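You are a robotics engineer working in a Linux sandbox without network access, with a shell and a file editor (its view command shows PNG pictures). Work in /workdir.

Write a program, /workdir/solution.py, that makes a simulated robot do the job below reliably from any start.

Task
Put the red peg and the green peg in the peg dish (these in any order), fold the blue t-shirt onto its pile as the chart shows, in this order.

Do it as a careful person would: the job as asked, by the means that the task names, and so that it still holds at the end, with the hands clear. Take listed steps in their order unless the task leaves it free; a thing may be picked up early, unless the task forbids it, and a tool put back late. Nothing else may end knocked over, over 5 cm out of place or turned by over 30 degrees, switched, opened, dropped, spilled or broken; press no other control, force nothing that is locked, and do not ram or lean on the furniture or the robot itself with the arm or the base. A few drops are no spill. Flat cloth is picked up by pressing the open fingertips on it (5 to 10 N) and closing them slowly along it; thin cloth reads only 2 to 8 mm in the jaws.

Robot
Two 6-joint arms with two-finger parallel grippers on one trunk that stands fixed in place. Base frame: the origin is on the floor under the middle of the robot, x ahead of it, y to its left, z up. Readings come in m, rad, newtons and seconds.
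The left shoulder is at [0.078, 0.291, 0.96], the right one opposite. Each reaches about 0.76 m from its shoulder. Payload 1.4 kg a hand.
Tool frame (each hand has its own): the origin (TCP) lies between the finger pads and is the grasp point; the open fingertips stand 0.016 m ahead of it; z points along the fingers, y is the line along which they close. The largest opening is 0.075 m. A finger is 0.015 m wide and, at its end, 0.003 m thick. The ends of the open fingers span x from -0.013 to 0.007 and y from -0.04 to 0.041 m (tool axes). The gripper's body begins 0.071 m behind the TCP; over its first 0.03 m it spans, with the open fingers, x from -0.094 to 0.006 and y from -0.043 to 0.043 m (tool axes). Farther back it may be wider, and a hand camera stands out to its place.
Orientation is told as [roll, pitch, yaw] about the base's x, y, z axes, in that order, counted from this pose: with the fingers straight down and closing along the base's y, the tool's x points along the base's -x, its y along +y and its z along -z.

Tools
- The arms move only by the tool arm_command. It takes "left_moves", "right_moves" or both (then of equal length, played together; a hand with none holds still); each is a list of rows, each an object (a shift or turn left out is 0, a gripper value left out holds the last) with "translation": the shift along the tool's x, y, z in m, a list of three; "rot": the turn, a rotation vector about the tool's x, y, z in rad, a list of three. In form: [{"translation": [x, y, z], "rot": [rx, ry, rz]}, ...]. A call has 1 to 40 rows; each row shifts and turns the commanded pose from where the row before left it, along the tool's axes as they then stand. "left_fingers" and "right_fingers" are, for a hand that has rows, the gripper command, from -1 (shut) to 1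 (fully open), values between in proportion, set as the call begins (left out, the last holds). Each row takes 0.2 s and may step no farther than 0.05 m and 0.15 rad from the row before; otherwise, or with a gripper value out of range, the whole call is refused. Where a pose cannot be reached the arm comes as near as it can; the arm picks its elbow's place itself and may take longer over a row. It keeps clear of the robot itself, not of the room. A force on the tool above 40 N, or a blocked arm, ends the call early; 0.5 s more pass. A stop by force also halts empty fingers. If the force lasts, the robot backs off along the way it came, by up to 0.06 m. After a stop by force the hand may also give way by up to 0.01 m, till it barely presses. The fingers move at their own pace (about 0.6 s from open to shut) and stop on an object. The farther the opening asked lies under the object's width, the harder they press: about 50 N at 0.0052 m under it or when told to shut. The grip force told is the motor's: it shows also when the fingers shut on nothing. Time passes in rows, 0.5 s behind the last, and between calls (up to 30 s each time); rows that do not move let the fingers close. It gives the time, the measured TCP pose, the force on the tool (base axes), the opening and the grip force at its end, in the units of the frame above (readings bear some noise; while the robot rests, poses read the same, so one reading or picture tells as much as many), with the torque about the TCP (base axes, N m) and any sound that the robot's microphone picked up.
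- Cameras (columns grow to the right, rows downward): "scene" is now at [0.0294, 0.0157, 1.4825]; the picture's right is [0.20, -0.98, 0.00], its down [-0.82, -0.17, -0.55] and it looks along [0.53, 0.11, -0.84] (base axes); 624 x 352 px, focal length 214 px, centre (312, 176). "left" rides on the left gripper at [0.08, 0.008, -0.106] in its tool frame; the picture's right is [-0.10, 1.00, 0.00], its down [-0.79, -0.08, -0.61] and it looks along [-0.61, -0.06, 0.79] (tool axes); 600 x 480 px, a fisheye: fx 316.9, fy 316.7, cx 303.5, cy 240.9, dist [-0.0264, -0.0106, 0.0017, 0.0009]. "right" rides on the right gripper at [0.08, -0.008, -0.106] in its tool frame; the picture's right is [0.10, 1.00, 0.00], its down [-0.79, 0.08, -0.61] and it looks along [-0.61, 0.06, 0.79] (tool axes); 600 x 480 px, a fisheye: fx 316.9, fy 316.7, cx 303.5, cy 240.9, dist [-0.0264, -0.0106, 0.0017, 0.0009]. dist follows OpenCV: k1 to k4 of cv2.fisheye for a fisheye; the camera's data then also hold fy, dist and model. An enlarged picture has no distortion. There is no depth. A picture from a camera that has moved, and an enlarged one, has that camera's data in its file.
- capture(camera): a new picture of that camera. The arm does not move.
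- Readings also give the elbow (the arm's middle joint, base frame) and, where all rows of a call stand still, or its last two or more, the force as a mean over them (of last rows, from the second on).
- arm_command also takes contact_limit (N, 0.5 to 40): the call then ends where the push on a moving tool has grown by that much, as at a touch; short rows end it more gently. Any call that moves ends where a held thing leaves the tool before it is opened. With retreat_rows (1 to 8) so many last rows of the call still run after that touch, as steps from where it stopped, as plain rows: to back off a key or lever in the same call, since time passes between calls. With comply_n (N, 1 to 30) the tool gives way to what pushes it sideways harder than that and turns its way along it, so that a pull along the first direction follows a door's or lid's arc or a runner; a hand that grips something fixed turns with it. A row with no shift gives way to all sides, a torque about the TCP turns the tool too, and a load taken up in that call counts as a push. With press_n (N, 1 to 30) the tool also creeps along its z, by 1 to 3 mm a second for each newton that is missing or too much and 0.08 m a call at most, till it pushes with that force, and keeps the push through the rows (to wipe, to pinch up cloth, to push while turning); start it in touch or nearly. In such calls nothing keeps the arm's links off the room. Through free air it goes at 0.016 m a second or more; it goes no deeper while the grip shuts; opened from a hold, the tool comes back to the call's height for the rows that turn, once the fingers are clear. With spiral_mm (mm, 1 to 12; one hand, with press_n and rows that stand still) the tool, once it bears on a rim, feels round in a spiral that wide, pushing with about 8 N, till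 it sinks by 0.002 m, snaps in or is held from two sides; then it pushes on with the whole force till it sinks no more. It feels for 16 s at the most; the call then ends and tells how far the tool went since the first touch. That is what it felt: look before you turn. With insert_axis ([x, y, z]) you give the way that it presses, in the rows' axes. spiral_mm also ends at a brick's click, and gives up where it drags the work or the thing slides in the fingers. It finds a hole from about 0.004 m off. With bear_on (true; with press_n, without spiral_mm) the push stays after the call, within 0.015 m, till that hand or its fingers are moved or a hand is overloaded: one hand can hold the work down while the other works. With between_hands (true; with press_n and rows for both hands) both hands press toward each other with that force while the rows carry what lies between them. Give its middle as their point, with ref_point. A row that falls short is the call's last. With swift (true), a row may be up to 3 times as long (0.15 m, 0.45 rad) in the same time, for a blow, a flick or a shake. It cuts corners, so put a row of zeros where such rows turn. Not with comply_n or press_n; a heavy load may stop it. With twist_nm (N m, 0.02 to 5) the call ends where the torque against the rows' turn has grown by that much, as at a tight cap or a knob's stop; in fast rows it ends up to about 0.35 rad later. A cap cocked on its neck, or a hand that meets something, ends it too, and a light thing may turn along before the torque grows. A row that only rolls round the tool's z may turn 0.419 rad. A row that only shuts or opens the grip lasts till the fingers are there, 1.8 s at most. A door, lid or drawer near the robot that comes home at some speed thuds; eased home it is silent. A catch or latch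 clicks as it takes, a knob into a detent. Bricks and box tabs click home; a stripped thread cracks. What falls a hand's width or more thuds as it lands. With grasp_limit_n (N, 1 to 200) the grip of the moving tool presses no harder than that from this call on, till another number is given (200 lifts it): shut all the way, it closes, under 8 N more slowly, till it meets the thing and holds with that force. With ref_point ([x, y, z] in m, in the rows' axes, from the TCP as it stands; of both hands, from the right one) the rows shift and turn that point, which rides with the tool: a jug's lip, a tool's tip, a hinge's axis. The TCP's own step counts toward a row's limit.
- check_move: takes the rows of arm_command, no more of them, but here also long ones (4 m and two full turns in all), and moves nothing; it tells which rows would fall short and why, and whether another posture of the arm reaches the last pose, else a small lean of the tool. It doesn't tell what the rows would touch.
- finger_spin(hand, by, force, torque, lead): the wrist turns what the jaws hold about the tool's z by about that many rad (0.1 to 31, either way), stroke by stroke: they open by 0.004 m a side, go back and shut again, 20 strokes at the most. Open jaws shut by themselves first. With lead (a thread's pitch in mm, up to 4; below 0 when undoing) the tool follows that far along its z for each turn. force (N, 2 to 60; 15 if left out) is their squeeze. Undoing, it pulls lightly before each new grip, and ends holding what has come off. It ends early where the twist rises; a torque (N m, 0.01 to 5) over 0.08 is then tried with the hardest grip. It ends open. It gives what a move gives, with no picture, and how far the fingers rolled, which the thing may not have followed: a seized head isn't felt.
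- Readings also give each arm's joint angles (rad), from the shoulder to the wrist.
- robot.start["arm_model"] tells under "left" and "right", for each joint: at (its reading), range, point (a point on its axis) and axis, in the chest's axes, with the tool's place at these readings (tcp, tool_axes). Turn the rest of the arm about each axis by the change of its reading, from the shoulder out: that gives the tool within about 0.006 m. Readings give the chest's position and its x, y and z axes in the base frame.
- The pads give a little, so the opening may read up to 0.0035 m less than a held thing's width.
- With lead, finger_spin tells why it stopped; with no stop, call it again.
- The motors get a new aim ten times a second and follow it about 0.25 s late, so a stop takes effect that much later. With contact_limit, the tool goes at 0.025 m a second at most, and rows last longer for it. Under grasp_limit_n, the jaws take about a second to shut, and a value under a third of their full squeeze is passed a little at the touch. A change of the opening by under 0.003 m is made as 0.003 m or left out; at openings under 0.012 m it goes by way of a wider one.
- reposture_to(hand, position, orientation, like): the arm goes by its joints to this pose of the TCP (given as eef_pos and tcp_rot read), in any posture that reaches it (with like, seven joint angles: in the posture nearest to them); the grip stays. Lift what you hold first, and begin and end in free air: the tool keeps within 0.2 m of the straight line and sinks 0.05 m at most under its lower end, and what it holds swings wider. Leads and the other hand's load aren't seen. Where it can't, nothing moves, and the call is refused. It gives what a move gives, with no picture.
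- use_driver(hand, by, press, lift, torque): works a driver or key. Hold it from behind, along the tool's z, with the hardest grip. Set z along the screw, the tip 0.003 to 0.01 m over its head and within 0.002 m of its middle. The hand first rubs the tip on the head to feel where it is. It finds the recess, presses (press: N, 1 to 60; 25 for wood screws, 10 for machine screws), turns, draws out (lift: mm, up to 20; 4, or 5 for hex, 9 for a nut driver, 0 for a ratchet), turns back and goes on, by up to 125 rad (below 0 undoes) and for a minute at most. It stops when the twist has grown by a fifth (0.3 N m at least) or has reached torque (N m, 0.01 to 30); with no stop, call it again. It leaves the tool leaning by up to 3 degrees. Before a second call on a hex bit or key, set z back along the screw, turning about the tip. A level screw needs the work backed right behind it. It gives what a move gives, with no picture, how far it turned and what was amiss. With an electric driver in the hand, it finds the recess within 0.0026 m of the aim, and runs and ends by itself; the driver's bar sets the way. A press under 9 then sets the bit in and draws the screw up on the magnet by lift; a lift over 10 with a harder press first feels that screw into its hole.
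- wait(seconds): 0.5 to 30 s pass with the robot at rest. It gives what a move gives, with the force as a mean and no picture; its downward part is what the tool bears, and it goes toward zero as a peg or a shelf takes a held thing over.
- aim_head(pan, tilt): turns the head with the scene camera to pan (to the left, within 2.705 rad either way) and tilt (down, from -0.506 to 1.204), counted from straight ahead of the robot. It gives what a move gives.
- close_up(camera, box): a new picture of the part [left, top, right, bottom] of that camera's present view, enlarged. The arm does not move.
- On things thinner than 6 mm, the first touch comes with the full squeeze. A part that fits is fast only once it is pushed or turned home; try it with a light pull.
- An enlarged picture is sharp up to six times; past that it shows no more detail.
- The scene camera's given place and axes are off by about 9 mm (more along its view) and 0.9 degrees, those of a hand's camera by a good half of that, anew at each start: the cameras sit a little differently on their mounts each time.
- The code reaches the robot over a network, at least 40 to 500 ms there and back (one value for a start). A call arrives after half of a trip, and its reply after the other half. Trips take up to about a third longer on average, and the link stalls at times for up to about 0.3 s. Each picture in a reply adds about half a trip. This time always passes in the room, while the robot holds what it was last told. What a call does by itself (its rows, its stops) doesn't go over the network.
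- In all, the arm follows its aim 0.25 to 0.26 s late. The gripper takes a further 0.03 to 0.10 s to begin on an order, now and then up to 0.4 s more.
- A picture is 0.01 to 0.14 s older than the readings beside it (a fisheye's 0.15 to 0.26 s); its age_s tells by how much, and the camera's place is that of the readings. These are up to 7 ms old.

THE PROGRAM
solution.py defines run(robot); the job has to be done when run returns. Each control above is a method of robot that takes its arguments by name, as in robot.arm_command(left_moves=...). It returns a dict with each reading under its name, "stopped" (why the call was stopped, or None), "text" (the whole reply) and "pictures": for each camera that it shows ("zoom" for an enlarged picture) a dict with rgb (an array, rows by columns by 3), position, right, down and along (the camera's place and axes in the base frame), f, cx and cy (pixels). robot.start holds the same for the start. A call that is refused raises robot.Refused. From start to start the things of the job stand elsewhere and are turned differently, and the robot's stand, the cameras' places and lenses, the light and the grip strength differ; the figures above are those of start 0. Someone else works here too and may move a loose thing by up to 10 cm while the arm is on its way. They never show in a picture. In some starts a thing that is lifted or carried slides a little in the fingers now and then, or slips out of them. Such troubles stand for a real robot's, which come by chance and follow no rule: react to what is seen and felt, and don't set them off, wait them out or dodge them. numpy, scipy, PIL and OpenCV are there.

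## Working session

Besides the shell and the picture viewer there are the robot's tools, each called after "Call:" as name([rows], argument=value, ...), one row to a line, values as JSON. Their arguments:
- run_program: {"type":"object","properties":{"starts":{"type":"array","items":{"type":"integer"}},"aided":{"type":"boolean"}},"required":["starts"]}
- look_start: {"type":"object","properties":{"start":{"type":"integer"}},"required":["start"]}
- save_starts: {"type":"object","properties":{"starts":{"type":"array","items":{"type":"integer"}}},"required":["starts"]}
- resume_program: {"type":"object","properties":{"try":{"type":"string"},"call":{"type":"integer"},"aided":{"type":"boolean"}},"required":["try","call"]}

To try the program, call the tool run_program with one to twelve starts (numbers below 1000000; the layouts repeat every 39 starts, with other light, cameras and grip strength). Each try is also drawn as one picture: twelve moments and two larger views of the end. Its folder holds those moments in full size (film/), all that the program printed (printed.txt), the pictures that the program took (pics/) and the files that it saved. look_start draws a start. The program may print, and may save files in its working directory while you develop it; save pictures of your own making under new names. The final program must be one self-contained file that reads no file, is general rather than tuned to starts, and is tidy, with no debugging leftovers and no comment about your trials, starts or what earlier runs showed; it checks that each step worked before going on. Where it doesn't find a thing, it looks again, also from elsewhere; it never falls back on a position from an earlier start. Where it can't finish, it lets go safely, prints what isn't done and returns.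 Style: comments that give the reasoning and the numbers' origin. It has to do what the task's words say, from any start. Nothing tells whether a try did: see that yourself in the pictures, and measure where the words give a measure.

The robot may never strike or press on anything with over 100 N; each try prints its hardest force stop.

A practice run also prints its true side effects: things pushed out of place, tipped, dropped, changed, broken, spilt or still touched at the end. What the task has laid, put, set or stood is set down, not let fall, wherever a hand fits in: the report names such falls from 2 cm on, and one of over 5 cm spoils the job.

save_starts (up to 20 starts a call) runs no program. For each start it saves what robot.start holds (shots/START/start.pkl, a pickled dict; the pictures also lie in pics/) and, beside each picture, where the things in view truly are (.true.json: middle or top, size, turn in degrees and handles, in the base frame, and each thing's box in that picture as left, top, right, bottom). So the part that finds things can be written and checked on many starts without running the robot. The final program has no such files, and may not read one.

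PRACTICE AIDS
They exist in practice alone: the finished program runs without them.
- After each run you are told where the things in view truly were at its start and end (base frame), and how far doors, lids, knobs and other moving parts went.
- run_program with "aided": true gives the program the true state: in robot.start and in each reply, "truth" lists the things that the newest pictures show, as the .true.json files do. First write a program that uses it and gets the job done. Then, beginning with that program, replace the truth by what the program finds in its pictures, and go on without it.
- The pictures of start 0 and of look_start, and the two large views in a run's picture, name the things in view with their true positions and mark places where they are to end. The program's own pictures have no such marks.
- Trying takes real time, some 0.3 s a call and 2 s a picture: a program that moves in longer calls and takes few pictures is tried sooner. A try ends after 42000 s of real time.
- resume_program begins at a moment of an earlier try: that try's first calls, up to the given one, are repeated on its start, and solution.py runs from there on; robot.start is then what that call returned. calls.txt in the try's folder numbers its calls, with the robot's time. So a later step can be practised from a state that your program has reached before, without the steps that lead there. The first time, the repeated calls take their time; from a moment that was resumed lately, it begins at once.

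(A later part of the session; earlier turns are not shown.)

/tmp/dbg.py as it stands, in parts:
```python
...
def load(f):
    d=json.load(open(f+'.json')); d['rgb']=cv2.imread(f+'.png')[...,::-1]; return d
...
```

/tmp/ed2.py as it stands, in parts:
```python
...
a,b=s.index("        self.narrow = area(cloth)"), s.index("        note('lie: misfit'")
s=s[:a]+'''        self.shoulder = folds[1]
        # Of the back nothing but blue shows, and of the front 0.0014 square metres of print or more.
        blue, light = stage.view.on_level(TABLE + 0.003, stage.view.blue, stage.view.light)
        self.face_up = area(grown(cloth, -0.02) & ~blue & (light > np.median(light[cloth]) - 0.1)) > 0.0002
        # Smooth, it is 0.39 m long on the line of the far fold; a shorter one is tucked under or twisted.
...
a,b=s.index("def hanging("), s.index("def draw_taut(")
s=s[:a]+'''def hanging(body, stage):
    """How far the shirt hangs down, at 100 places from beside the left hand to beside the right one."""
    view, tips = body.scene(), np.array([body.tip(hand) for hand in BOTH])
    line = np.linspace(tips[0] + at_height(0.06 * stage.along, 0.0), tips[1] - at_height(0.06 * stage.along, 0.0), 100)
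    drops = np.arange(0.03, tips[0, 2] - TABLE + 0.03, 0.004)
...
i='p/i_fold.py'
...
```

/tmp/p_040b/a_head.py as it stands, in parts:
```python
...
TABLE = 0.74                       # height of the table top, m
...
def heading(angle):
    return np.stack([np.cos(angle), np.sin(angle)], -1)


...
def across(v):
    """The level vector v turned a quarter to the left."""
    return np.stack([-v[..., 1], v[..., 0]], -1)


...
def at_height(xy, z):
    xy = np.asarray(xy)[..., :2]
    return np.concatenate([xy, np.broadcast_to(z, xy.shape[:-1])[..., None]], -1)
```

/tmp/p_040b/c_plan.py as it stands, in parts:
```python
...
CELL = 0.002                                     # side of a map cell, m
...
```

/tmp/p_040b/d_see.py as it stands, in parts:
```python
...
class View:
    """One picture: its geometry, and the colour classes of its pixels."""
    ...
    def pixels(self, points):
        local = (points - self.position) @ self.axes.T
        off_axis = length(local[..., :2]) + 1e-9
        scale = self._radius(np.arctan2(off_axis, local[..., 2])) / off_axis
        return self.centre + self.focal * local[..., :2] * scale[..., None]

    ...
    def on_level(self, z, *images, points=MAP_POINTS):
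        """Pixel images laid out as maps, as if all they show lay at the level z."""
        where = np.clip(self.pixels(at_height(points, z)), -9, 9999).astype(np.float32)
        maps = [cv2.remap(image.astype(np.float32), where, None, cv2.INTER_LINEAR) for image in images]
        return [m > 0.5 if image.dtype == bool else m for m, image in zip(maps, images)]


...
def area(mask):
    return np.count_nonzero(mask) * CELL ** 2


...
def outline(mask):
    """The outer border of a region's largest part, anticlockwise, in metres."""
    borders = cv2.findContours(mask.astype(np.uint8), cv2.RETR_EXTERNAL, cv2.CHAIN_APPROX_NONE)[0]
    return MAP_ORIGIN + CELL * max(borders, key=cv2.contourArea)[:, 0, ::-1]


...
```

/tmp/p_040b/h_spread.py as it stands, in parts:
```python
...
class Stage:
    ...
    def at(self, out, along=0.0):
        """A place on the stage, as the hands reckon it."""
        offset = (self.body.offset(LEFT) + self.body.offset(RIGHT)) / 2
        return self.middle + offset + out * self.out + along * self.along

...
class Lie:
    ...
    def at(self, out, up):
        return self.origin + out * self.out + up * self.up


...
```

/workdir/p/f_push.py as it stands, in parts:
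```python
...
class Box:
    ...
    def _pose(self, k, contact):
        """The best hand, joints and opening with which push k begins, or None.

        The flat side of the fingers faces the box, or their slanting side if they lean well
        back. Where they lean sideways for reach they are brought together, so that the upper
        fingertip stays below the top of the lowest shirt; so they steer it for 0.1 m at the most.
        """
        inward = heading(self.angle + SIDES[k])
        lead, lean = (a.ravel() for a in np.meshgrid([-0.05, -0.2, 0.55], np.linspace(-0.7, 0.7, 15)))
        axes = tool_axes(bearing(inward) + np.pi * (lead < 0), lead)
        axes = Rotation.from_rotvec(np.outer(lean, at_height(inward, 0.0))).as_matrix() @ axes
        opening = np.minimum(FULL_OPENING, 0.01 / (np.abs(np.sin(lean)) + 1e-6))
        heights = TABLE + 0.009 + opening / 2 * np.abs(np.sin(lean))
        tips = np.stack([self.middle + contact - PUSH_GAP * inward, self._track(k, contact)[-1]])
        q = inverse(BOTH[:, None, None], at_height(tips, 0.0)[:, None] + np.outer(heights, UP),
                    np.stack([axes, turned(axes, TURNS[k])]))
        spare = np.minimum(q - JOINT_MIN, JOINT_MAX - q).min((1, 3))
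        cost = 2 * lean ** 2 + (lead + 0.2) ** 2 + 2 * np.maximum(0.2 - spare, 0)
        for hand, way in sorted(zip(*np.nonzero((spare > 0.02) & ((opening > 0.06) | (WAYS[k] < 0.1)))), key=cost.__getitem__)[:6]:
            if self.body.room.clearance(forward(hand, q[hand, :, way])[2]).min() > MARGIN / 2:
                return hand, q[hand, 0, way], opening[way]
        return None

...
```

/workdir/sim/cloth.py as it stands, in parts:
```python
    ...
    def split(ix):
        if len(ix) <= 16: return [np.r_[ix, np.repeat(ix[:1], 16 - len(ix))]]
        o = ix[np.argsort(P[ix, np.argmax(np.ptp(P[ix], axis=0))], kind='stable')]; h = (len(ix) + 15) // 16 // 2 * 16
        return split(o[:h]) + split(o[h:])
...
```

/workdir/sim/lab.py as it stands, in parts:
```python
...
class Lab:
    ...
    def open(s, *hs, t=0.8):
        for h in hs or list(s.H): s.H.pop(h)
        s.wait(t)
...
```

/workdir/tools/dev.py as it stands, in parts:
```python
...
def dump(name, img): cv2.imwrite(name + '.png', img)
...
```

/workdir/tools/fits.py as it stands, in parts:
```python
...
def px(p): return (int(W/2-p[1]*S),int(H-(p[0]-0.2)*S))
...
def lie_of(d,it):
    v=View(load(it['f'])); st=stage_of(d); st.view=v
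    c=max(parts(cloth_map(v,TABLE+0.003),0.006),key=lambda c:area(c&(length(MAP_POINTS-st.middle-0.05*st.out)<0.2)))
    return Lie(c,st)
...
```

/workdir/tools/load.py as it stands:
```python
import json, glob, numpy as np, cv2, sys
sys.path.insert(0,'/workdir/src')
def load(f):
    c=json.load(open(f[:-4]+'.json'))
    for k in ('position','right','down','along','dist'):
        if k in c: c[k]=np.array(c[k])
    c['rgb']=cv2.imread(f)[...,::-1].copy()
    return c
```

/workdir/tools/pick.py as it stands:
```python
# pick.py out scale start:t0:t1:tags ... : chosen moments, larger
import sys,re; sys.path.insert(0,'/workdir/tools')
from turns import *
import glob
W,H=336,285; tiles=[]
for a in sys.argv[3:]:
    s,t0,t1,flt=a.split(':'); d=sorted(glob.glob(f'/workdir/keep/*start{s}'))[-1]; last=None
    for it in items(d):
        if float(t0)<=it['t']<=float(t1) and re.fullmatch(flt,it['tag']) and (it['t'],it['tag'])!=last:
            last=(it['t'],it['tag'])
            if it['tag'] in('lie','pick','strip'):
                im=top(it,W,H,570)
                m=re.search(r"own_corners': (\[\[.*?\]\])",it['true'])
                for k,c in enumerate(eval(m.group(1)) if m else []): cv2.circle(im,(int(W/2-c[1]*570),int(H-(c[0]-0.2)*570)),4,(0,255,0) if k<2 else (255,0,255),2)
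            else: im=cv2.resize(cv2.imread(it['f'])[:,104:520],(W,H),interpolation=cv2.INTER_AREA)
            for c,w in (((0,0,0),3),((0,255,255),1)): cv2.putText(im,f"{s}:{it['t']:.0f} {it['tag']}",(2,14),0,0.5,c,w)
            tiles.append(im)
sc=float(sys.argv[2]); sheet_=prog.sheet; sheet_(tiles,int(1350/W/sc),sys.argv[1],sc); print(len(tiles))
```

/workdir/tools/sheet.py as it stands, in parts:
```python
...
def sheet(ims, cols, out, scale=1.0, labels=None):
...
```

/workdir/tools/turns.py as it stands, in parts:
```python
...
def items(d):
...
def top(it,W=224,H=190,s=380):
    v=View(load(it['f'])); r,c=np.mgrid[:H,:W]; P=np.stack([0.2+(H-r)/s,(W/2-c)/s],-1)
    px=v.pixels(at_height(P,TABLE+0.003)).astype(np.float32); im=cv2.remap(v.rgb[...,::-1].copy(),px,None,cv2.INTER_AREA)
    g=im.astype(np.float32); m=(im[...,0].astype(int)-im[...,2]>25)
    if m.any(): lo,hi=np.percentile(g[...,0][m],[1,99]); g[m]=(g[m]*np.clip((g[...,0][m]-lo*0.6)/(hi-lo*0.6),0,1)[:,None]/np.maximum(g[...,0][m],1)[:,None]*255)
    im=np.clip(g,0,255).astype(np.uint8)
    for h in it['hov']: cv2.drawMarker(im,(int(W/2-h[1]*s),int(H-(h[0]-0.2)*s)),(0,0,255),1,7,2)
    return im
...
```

```bash
cd /workdir; cat tools/turns.py | head -60; python tools/fits.py view/a.png 118:370:450 120:165:265 131:150:195 149:380:405 126:305:335
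```

```text
# turns.py out dirs... : each lie (with fit) and the hang that follows
import sys,re,glob,types,cv2,numpy as np
sys.path.insert(0,'/workdir/tools'); import prog
from load import load
G=globals(); prog.use(G,'h'); N=[]
def note(*a): N.append(a)
def items(d):
    L=open(d+'/log.txt').read().split('\n'); files=sorted(glob.glob(d+'/pics/*zoom.png')); k=-1; out=[]; t=0
    for i,l in enumerate(L):
        m=re.match(r' *\d+ t=([\d.]+)',l)
        if m: t=float(m.group(1))
        if re.match(r' *\d+ t=.* close_up',l):
            k+=1; nx=[]
            for m in L[i+1:]:
                if re.match(r' *\d+ t=',m): break
                nx.append(m.strip('# '))
            tag=next((m.split()[1] for m in nx if m.startswith('TRUE')),'box'); more=' '.join(m for m in nx if not m.startswith(('TRUE','lead','transit','pair','lag')))
            if tag=='hung': tag='hung' if 'ROUND' in more else 'hung2'; more=L[i-1].strip('# ')
            if tag=='seen': tag='lie' if 'lie:' in more else 'strip' if 'box' in more else 'pick'
            hov=[]
            for m in L[i+1:]:
                if 'close_up' in m: break
                if 'hover' in m: hov.append([float(x) for x in re.search(r'\[(.*?)\]',m).group(1).split()])
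            if k<len(files): out.append(dict(f=files[k],tag=tag,more=more,t=t,hov=hov,true=next((m for m in nx if m.startswith('TRUE')),'')))
    return out
def top(it,W=224,H=190,s=380):
    v=View(load(it['f'])); r,c=np.mgrid[:H,:W]; P=np.stack([0.2+(H-r)/s,(W/2-c)/s],-1)
    px=v.pixels(at_height(P,TABLE+0.003)).astype(np.float32); im=cv2.remap(v.rgb[...,::-1].copy(),px,None,cv2.INTER_AREA)
    g=im.astype(np.float32); m=(im[...,0].astype(int)-im[...,2]>25)
    if m.any(): lo,hi=np.percentile(g[...,0][m],[1,99]); g[m]=(g[m]*np.clip((g[...,0][m]-lo*0.6)/(hi-lo*0.6),0,1)[:,None]/np.maximum(g[...,0][m],1)[:,None]*255)
    im=np.clip(g,0,255).astype(np.uint8)
    for h in it['hov']: cv2.drawMarker(im,(int(W/2-h[1]*s),int(H-(h[0]-0.2)*s)),(0,0,255),1,7,2)
    return im
if __name__=='__main__':
  tiles=[]; flt=sys.argv[2]
  for d in sys.argv[3:]:
    last=-9
    for it in items(d):
        if not re.fullmatch(flt,it['tag']): continue
        if it['tag']=='lie':
            if it['t']==last or float(re.search(r'area (\S+)',it['more']).group(1))<0.045: continue
            last=it['t']
        if it['tag'] in('lie','pick','strip'): im=top(it)
        else: im=cv2.resize(cv2.imread(it['f'])[:,104:520],(224,190),interpolation=cv2.INTER_AREA)
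        t=f"{d.split('start')[-1]}:{it['t']:.0f} "+(' '.join(it['more'].split()[2:5])[:18] if it['tag']=='lie' else it['tag'])
        for c,w in (((0,0,0),3),((0,255,255),1)): cv2.putText(im,t,(2,11),0,0.38,c,w)
        tiles.append(im)
  while len(tiles)%6: tiles.append(0*tiles[0])
  cv2.imwrite(sys.argv[1],np.vstack([np.hstack(tiles[k:k+6]) for k in range(0,len(tiles),6)])); print(len(tiles))
16
```

View /workdir/view/a.png

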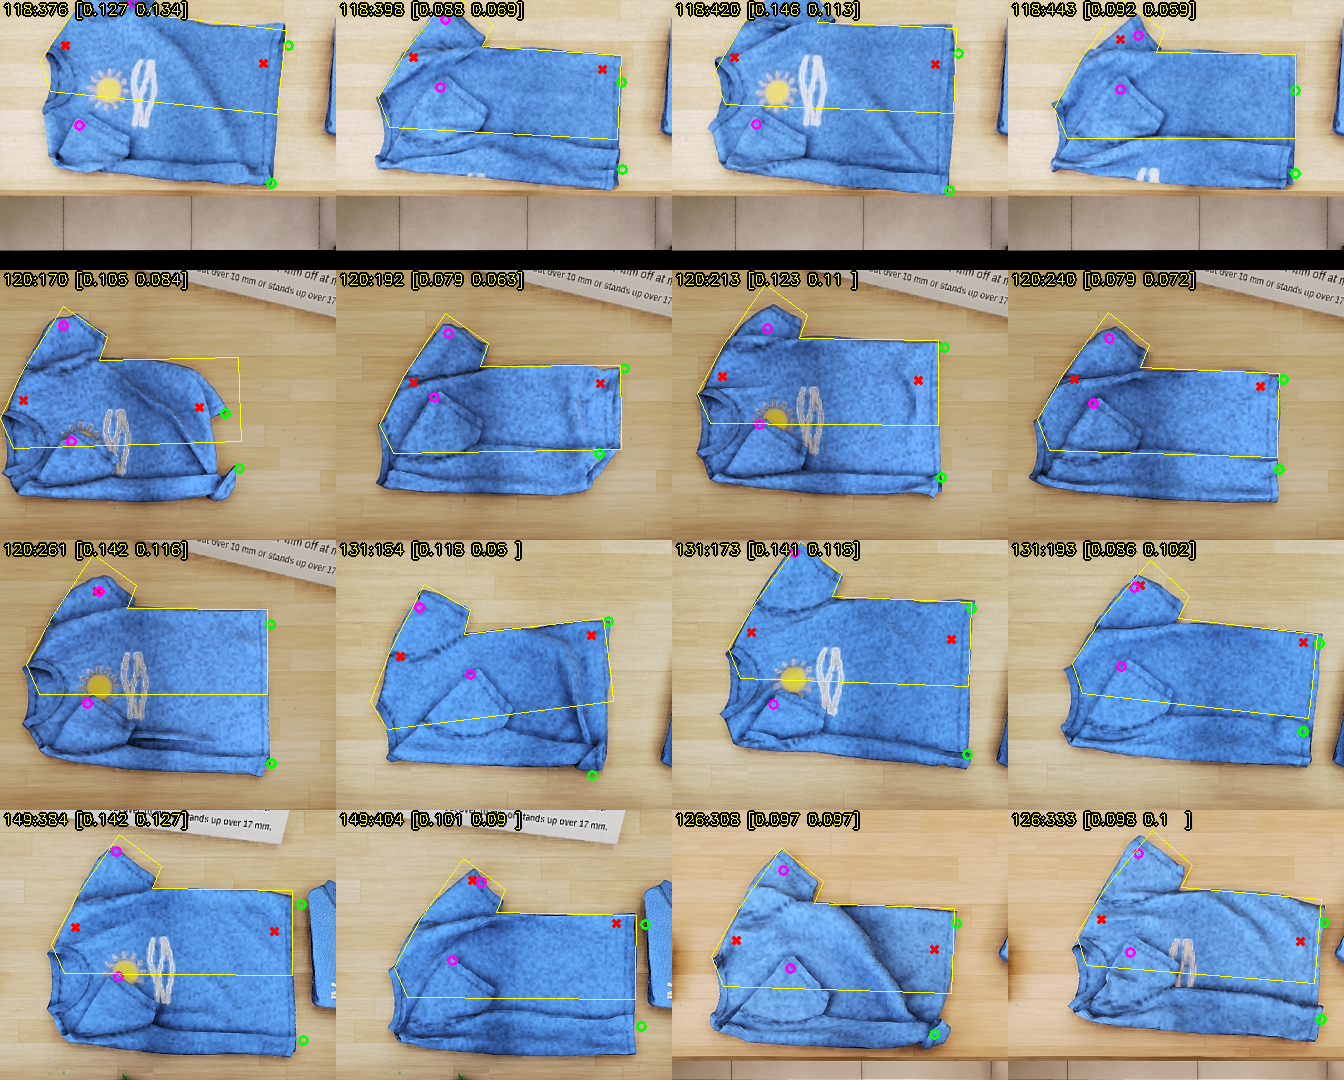

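```bash
cd /workdir; cat > /tmp/peak.py <<'E'
import sys; sys.path.insert(0,'/workdir/tools')
from fits import *
import pickle
from multiprocessing import Pool
def one(d):
    its=[i for i in items(d) if i['tag']=='lie']; out=[]
    for k,it in enumerate(its):
        if k+1<len(its) and its[k+1]['t']==it['t']: continue
        if 'sideways' not in it['more']: continue
        l=lie_of(d,it)
        if not l.sideways: continue
        v=View(load(it['f']))
        b=outline(l.cloth); o,u=(b-l.origin)@l.out,(b-l.origin)@l.up
        peak=b[np.argmax(ndimage.uniform_filter1d(u-np.abs(o-0.055).clip(0.03)*2,7,mode='wrap'))]
        P=l.at(np.arange(0.0,0.125,CELL)[:,None,None],np.arange(0.04,0.19,CELL)[:,None])
        light=v.on_level(TABLE+0.003,v.light,points=P)[0]
        g=ndimage.gaussian_gradient_magnitude(light,2)
        im=top(it,W,H,S); cv2.circle(im,px(peak),4,(0,0,255),2)
        cv2.polylines(im,[np.array([px(p) for p in P[[0,0,-1,-1],[0,-1,-1,0]]])],True,(0,255,255),1)
        sh=(peak-l.fold)@l.inward-0.055; hem=(l.at(0,0)-l.fold)@l.inward
        out.append(dict(d=d.split('start')[-1],t=it['t'],im=im,g=np.percentile(g,97),sh=sh,old=l.shoulder,hem=hem,up=l.face_up,smooth=l.smooth,area=area(l.cloth),flat=l.flat))
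    return out
if __name__=='__main__':
    R=sum(Pool(2).map(one,sys.argv[1:]),[]); pickle.dump(R,open('/tmp/peak.pkl','wb'))
    R=[r for r in R if not r['up'] and r['smooth']]; R.sort(key=lambda r:r['g']); tiles=[]
    for r in R:
        im=cv2.resize(r['im'],(224,180),interpolation=cv2.INTER_AREA)
        for c,w in (((0,0,0),3),((0,255,255),1)): cv2.putText(im,f"{r['d']}:{r['t']:.0f} g{r['g']*1000:.0f} h{r['hem']*1000:.0f} s{r['sh']*1000:.0f}/{r['old']*1000:.0f}{'*' if r['flat'] else ''}",(2,11),0,0.4,c,w)
        tiles.append(im)
    prog.sheet(tiles,6,'view/a.png',1); print(len(tiles))
E
OMP_NUM_THREADS=1 python /tmp/peak.py keep/040_start* keep/039_start*
```

```text
37
```

View /workdir/view/a.png

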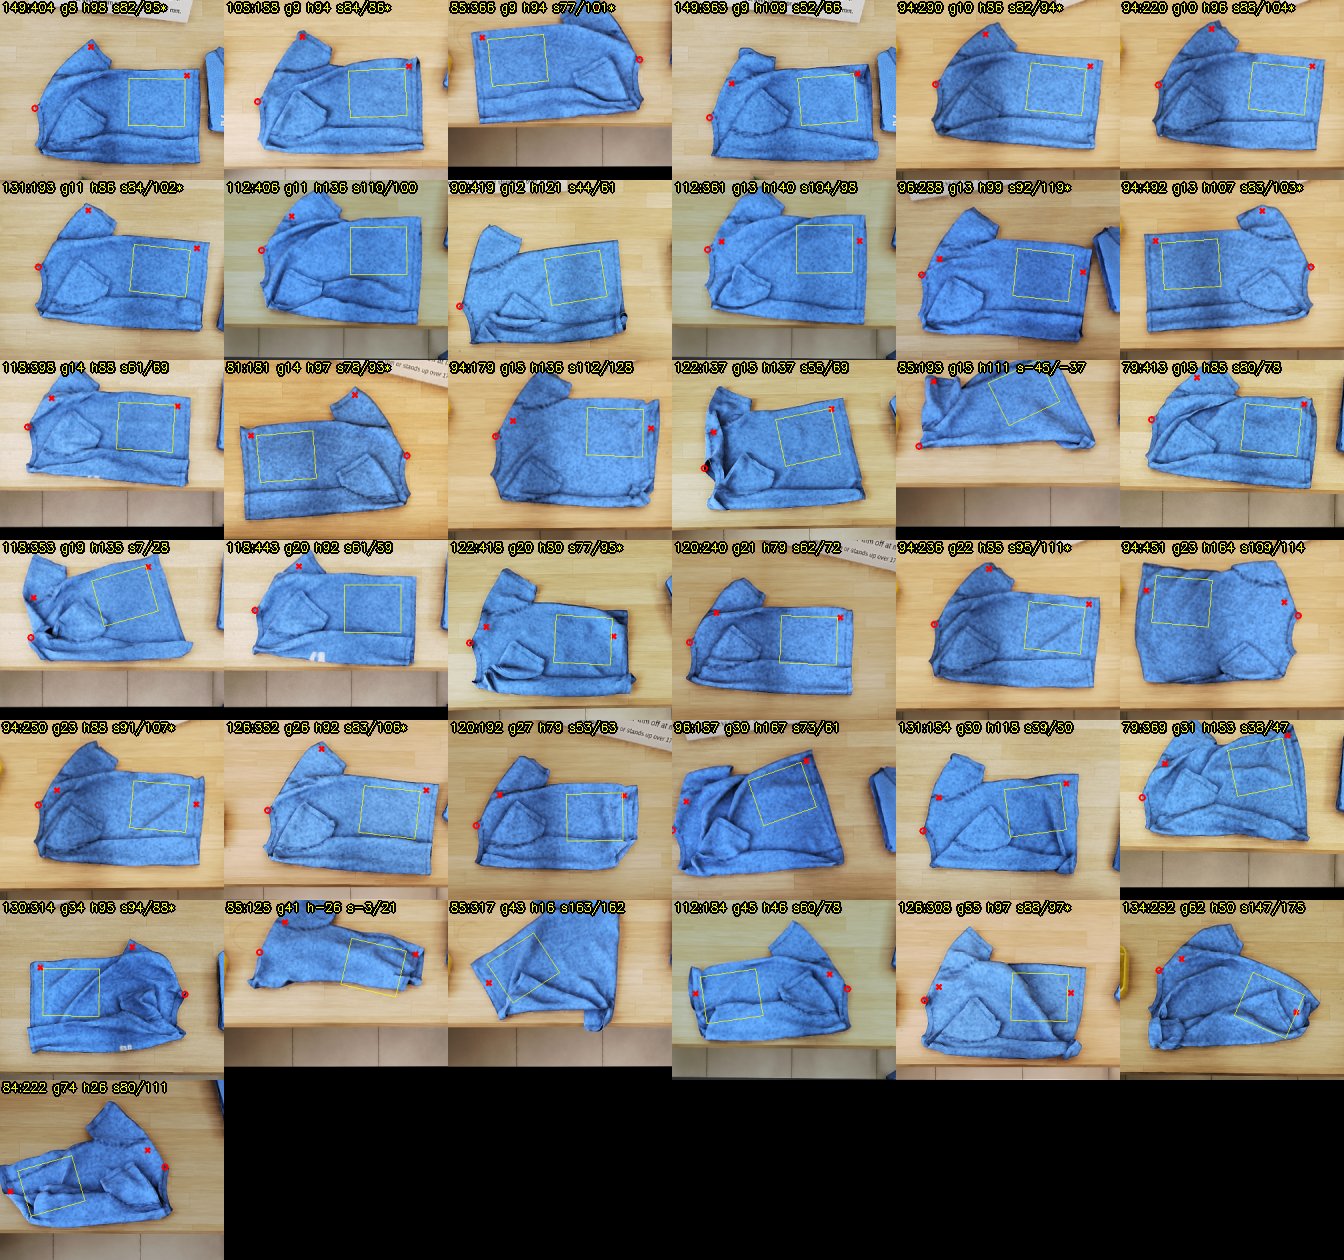

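```bash
cd /workdir; for s in 126 131; do grep -n -A0 -E "box|hung |shift|hover|reads|REPINCH|ends|on pile|package" keep/040_start$s/log.txt | tail -24 | cut -c1-230; echo; done; python tools/pick.py view/a.png 1 126:410:470:'pinched|package|ONPILE|strip' 131:245:300:'pinched|package|ONPILE|strip'
```

```text
1229:314 t=None cpu 0.0 real 8 close_up camera=scene box=[167, 117, 387, 241]
--
1236:316 t=None cpu 0.0 real 5 close_up camera=scene box=[256, 61, 476, 185]
1237:   # TRUE package {'own_corners': [[0.54, -0.093, 0.847], [0.534, -0.198, 0.835], [0.56, -0.108, 0.865], [0.534, -0.182, 0.917]], 'neck': [0.576, -0.134, 0.816], 'lies_open': 0.09, 'top_z': 1.042, 'size': None, 'centre': [0.5
--
1245:320 t=None cpu 0.0 real 4 close_up camera=scene box=[248, 150, 468, 274]
1246:   # TRUE package {'own_corners': [[0.474, -0.071, 0.787], [0.474, -0.187, 0.783], [0.47, -0.088, 0.794], [0.409, -0.158, 0.789]], 'neck': [0.51, -0.117, 0.783], 'lies_open': 0.27, 'top_z': 0.82, 'size': None, 'centre': [0.39
1247:   # ends [ 0.311 -0.058  0.794] [ 0.299 -0.202  0.794]
--
1265:326 t=None cpu 0.0 real 1 close_up camera=scene box=[298, 151, 421, 263]
--
1267:   # on pile: pile [ 0.417 -0.146] -7.0156 box [0.002 0.008] 5.7296 0.1894 0.2325 fill 0.9786 suns [(array([-0.005,  0.011]), np.float64(0.2358945020471186))]
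--
1293:334 t=None cpu 0.0 real 1 close_up camera=scene box=[343, 135, 519, 298]
--
1308:338 t=None cpu 0.0 real 1 close_up camera=scene box=[312, 124, 482, 276]
--
1323:342 t=None cpu 0.0 real 2 close_up camera=scene box=[315, 126, 486, 280]
--
1338:346 t=None cpu 0.0 real 2 close_up camera=scene box=[318, 124, 488, 275]
--
1340:347 t=None cpu 1.1 real 6 close_up camera=scene box=[344, 140, 463, 244]
--
1342:   # on pile: pile [ 0.468 -0.293] -36.4074 box [ 0.005 -0.005] 5.7296 0.1866 0.2602 fill 0.9763 suns [(array([ 0.013, -0.006]), np.float64(0.26690335386166497))]

719:   # REPINCH 0.0049 0.0019
--
735:   # REPINCH 0.0049 0.0043
736:   # hung 0.2062 spread 0.1457 points {np.int64(0): array([0.486, 0.188]), np.int64(1): array([0.471, 0.034])}
737:190 t=None cpu 0.0 real 12 close_up camera=scene box=[174, 111, 394, 235]
--
744:192 t=None cpu 0.0 real 7 close_up camera=scene box=[259, 72, 479, 196]
745:   # TRUE package {'own_corners': [[0.51, -0.126, 0.84], [0.532, -0.255, 0.84], [0.536, -0.138, 0.878], [0.522, -0.201, 0.882]], 'neck': [0.542, -0.208, 0.81], 'lies_open': 0.09, 'top_z': 1.037, 'size': None, 'centre': [0.53, 
--
753:196 t=None cpu 0.0 real 7 close_up camera=scene box=[271, 147, 491, 271]
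754:   # TRUE package {'own_corners': [[0.461, -0.121, 0.794], [0.483, -0.269, 0.787], [0.438, -0.153, 0.805], [0.44, -0.214, 0.794]], 'neck': [0.508, -0.214, 0.783], 'lies_open': 0.29, 'top_z': 0.819, 'size': None, 'centre': [0.3
755:   # ends [ 0.275 -0.152  0.794] [ 0.304 -0.303  0.794]
--
773:202 t=None cpu 0.0 real 3 close_up camera=scene box=[319, 160, 426, 257]
--
775:   # on pile: pile [ 0.391 -0.218] 7.4792 box [0.005 0.001] -5.7296 0.1969 0.2363 fill 0.9867 suns [(array([ 0.008, -0.015]), np.float64(-0.16803518531172834))]
--
801:210 t=None cpu 0.0 real 3 close_up camera=scene box=[286, 146, 437, 289]
--
816:214 t=None cpu 0.0 real 3 close_up camera=scene box=[303, 149, 456, 295]
--
818:215 t=None cpu 0.7 real 4 close_up camera=scene box=[325, 167, 433, 269]
--
820:   # on pile: pile [ 0.356 -0.236] -21.0361 box [ 0.    -0.001] 0.573 0.1971 0.2334 fill 0.9838 suns [(array([-0.004, -0.017]), np.float64(-0.06270658122300699))]

7
```

View /workdir/view/a.png

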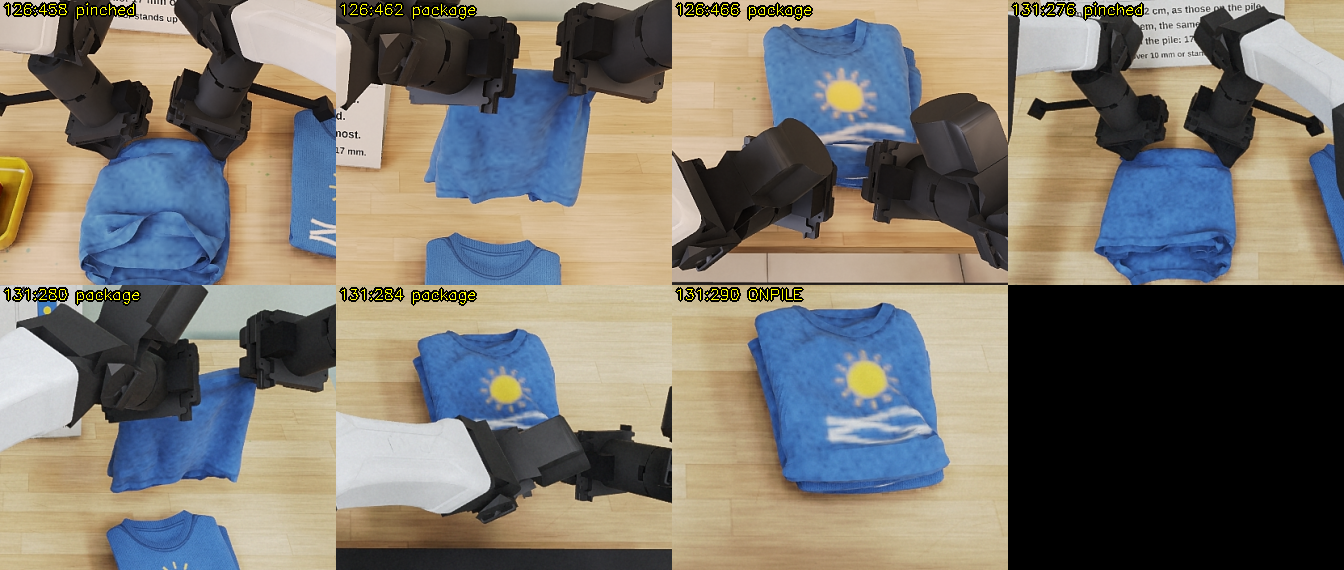

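```bash
cd /workdir; for s in 126 131; do grep -E "^   # (box|hung|shift|hover|reads|REPINCH|ends|on pile|package|pile )" keep/040_start$s/log.txt | awk '/# package/{n++} n>=1' | cut -c1-200 | head -24; echo; done; for d in keep/039_start*; do grep -E "^   # (hung .*points|on pile)" $d/log.txt | cut -c1-200; done
```

```text
   # package [0.384 0.076] 82.437 size 0.1866 0.212 fill 0.9936
   # package [0.384 0.116] 177.1352 size 0.18 0.22 fill 0.9898
   # package [0.384 0.116] 176.5623 size 0.1797 0.2199 fill 0.9906
   # pile [ 0.456 -0.39 ] -28.5015 misfit 0.0047
   # pile [ 0.417 -0.146] -7.0156 misfit 0.0043
   # box [0.384 0.116] 176.5623 size 0.1797 0.2199 fill 0.9906 widths [0.173 0.178 0.184 0.185 0.169]
   # shift [-0.021 -0.01 ] misfit 0.0304
   # hover 0 [0.492 0.181] closing -4.42 tilt 0.375
   # shift [-0.016 -0.005] misfit 0.0204
   # hover 1 [0.486 0.037] closing 176.5623 tilt 0.375
   # reads 0.0049 0.0021
   # REPINCH 0.0049 0.0026
   # REPINCH 0.0049 0.0044
   # hung 0.1999 spread 0.1342 points {np.int64(0): array([0.473, 0.188]), np.int64(1): array([0.462, 0.049])}
   # ends [ 0.311 -0.058  0.794] [ 0.299 -0.202  0.794]
   # on pile: pile [ 0.417 -0.146] -7.0156 box [0.002 0.008] 5.7296 0.1894 0.2325 fill 0.9786 suns [(array([-0.005,  0.011]), np.float64(0.2358945020471186))]
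   # pile [ 0.401 -0.344] -26.6394 misfit 0.0084
   # pile [ 0.458 -0.248] -21.626 misfit 0.0086
   # pile [ 0.442 -0.279] -31.394 misfit 0.0082
   # pile [ 0.468 -0.293] -36.4074 misfit 0.0102
   # on pile: pile [ 0.468 -0.293] -36.4074 box [ 0.005 -0.005] 5.7296 0.1866 0.2602 fill 0.9763 suns [(array([ 0.013, -0.006]), np.float64(0.26690335386166497))]

   # package [0.396 0.071] 86.7914 size 0.2006 0.2185 fill 0.9897
   # package [0.388 0.108] 177.1352 size 0.1932 0.2263 fill 0.9875
   # package [0.388 0.108] 177.1352 size 0.1932 0.2262 fill 0.9874
   # pile [ 0.352 -0.381] -12.5743 misfit 0.0077
   # pile [ 0.391 -0.218] 7.4792 misfit 0.0054
   # box [0.388 0.108] 177.1352 size 0.1932 0.2262 fill 0.9874 widths [0.193 0.192 0.193 0.197 0.177]
   # shift [-0.008 -0.01 ] misfit 0.0186
   # hover 0 [0.498 0.184] closing -2.8648 tilt 0.3
   # shift [ 0.    -0.002] misfit 0.0257
   # hover 1 [0.493 0.023] closing 177.1352 tilt 0.375
   # reads 0.0049 0.0014
   # REPINCH 0.0049 0.0019
   # REPINCH 0.0049 0.0043
   # hung 0.2062 spread 0.1457 points {np.int64(0): array([0.486, 0.188]), np.int64(1): array([0.471, 0.034])}
   # ends [ 0.275 -0.152  0.794] [ 0.304 -0.303  0.794]
   # on pile: pile [ 0.391 -0.218] 7.4792 box [0.005 0.001] -5.7296 0.1969 0.2363 fill 0.9867 suns [(array([ 0.008, -0.015]), np.float64(-0.16803518531172834))]
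   # pile [ 0.395 -0.173] -5.4614 misfit 0.0057
   # pile [ 0.356 -0.236] -21.0361 misfit 0.0057
   # on pile: pile [ 0.356 -0.236] -21.0361 box [ 0.    -0.001] 0.573 0.1971 0.2334 fill 0.9838 suns [(array([-0.004, -0.017]), np.float64(-0.06270658122300699))]

   # hung 0.212 spread 0.1515 points {np.int64(0): array([0.535, 0.136]), np.int64(1): array([ 0.511, -0.024])}
   # on pile: pile [ 0.471 -0.186] 8.83 box [ 0.012 -0.002] -5.7296 0.2093 0.2482 fill 0.9468 suns [(array([-0.003, -0.03 ]), np.float64(0.012953418438755193))]
   # hung 0.1937 spread 0.1504 points {np.int64(0): array([0.454, 0.193]), np.int64(1): array([0.486, 0.04 ])}
   # on pile: pile [ 0.388 -0.181] -1.3378 box [ 0.012 -0.006] -1.1459 0.1939 0.2402 fill 0.9855 suns [(array([0.002, 0.007]), np.float64(-0.013192414142259246))]
   # on pile: pile [ 0.386 -0.462] -8.4998 box [ 0.002 -0.002] 0.573 0.2063 0.241 fill 0.9845 suns [(array([-0.007,  0.016]), np.float64(0.06063117261673989))]
   # hung 0.2051 spread 0.1521 points {np.int64(0): array([0.52 , 0.125]), np.int64(1): array([ 0.546, -0.023])}
   # on pile: pile [ 0.485 -0.193] 12.7614 box [ 0.007 -0.005] -0.573 0.1969 0.2362 fill 0.9896 suns [(array([-0.002,  0.011]), np.float64(-0.035508607508195844))]
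   # on pile: pile [ 0.585 -0.379] -14.3455 box [-0.009  0.   ] -0.573 0.1981 0.2581 fill 0.9766 suns [(array([-0.002,  0.013]), np.float64(-0.015083305374896216))]
```

```bash
cd /workdir; cat > /tmp/hp.py <<'E'
import sys; sys.path.insert(0,'/workdir/tools')
from fits import *
tiles=[]
for d in sorted(glob.glob('keep/03[6-9]_start*')+glob.glob('keep/040_start*')):
    try: txt=open(d+'/log.txt').read()
    except: continue
    m=re.search(r'# on pile: pile \[(.*?)\] (\S+) (.*)',txt)
    its=[i for i in items(d) if i['tag']=='package']
    if not m or len(its)<2: continue
    mid=np.array(m.group(1).split(),float); collar=heading(np.radians(float(m.group(2)))); v=View(load(its[0]['f']))
    aside=np.arange(-0.16,0.16,CELL); out=[]
    for z in (0.84,0.86,0.88,0.90,0.93):
        P=mid+0.149*collar+aside[:,None]*across(collar)
        b=v.on_level(z,v.blue,points=P[None])[0][0]; lab=ndimage.label(b)[0]; r=aside[(lab==lab[80])&b]
        out.append((round(r.mean(),3),round(np.ptp(r),3)) if len(r) else None)
    print(d[-12:],[tuple(map(float,o)) if o else o for o in out],m.group(3)[:120])
    im=cv2.imread(its[0]['f'])
    for z in (0.84,0.88,0.93):
        p=v.pixels(at_height(mid+0.149*collar+np.array([-0.09,0,0.09])[:,None]*across(collar),z)).astype(int)
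        for q in p: cv2.circle(im,tuple(map(int,q)),3,(0,0,255),-1)
    tiles.append(cv2.resize(im,(440,248)))
prog.sheet(tiles,3,'view/a.png',1)
E
python /tmp/hp.py
```

```text
/039_start79 [(-0.014, 0.196), (-0.012, 0.192), (-0.009, 0.19), (-0.009, 0.186), (-0.008, 0.184)] box [ 0.012 -0.002] -5.7296 0.2093 0.2482 fill 0.9468 suns [(array([-0.003, -0.03 ]), np.float64(0.012953418438755193))]
/039_start81 [(-0.01, 0.192), (-0.001, 0.206), (0.001, 0.206), (0.001, 0.198), (0.002, 0.192)] box [ 0.012 -0.006] -1.1459 0.1939 0.2402 fill 0.9855 suns [(array([0.002, 0.007]), np.float64(-0.013192414142259246))]
/039_start85 [(-0.004, 0.008), (-0.007, 0.206), (-0.004, 0.204), (-0.003, 0.198), (-0.003, 0.19)] box [ 0.007 -0.005] -0.573 0.1969 0.2362 fill 0.9896 suns [(array([-0.002,  0.011]), np.float64(-0.035508607508195844))]
040_start126 [(0.005, 0.198), (0.003, 0.194), (0.006, 0.188), (0.005, 0.182), (0.005, 0.17)] box [0.002 0.008] 5.7296 0.1894 0.2325 fill 0.9786 suns [(array([-0.005,  0.011]), np.float64(0.2358945020471186))]
040_start131 [(-0.018, 0.2), (-0.01, 0.204), (-0.008, 0.2), (-0.008, 0.196), (-0.006, 0.184)] box [0.005 0.001] -5.7296 0.1969 0.2363 fill 0.9867 suns [(array([ 0.008, -0.015]), np.float64(-0.16803518531172834))]
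```

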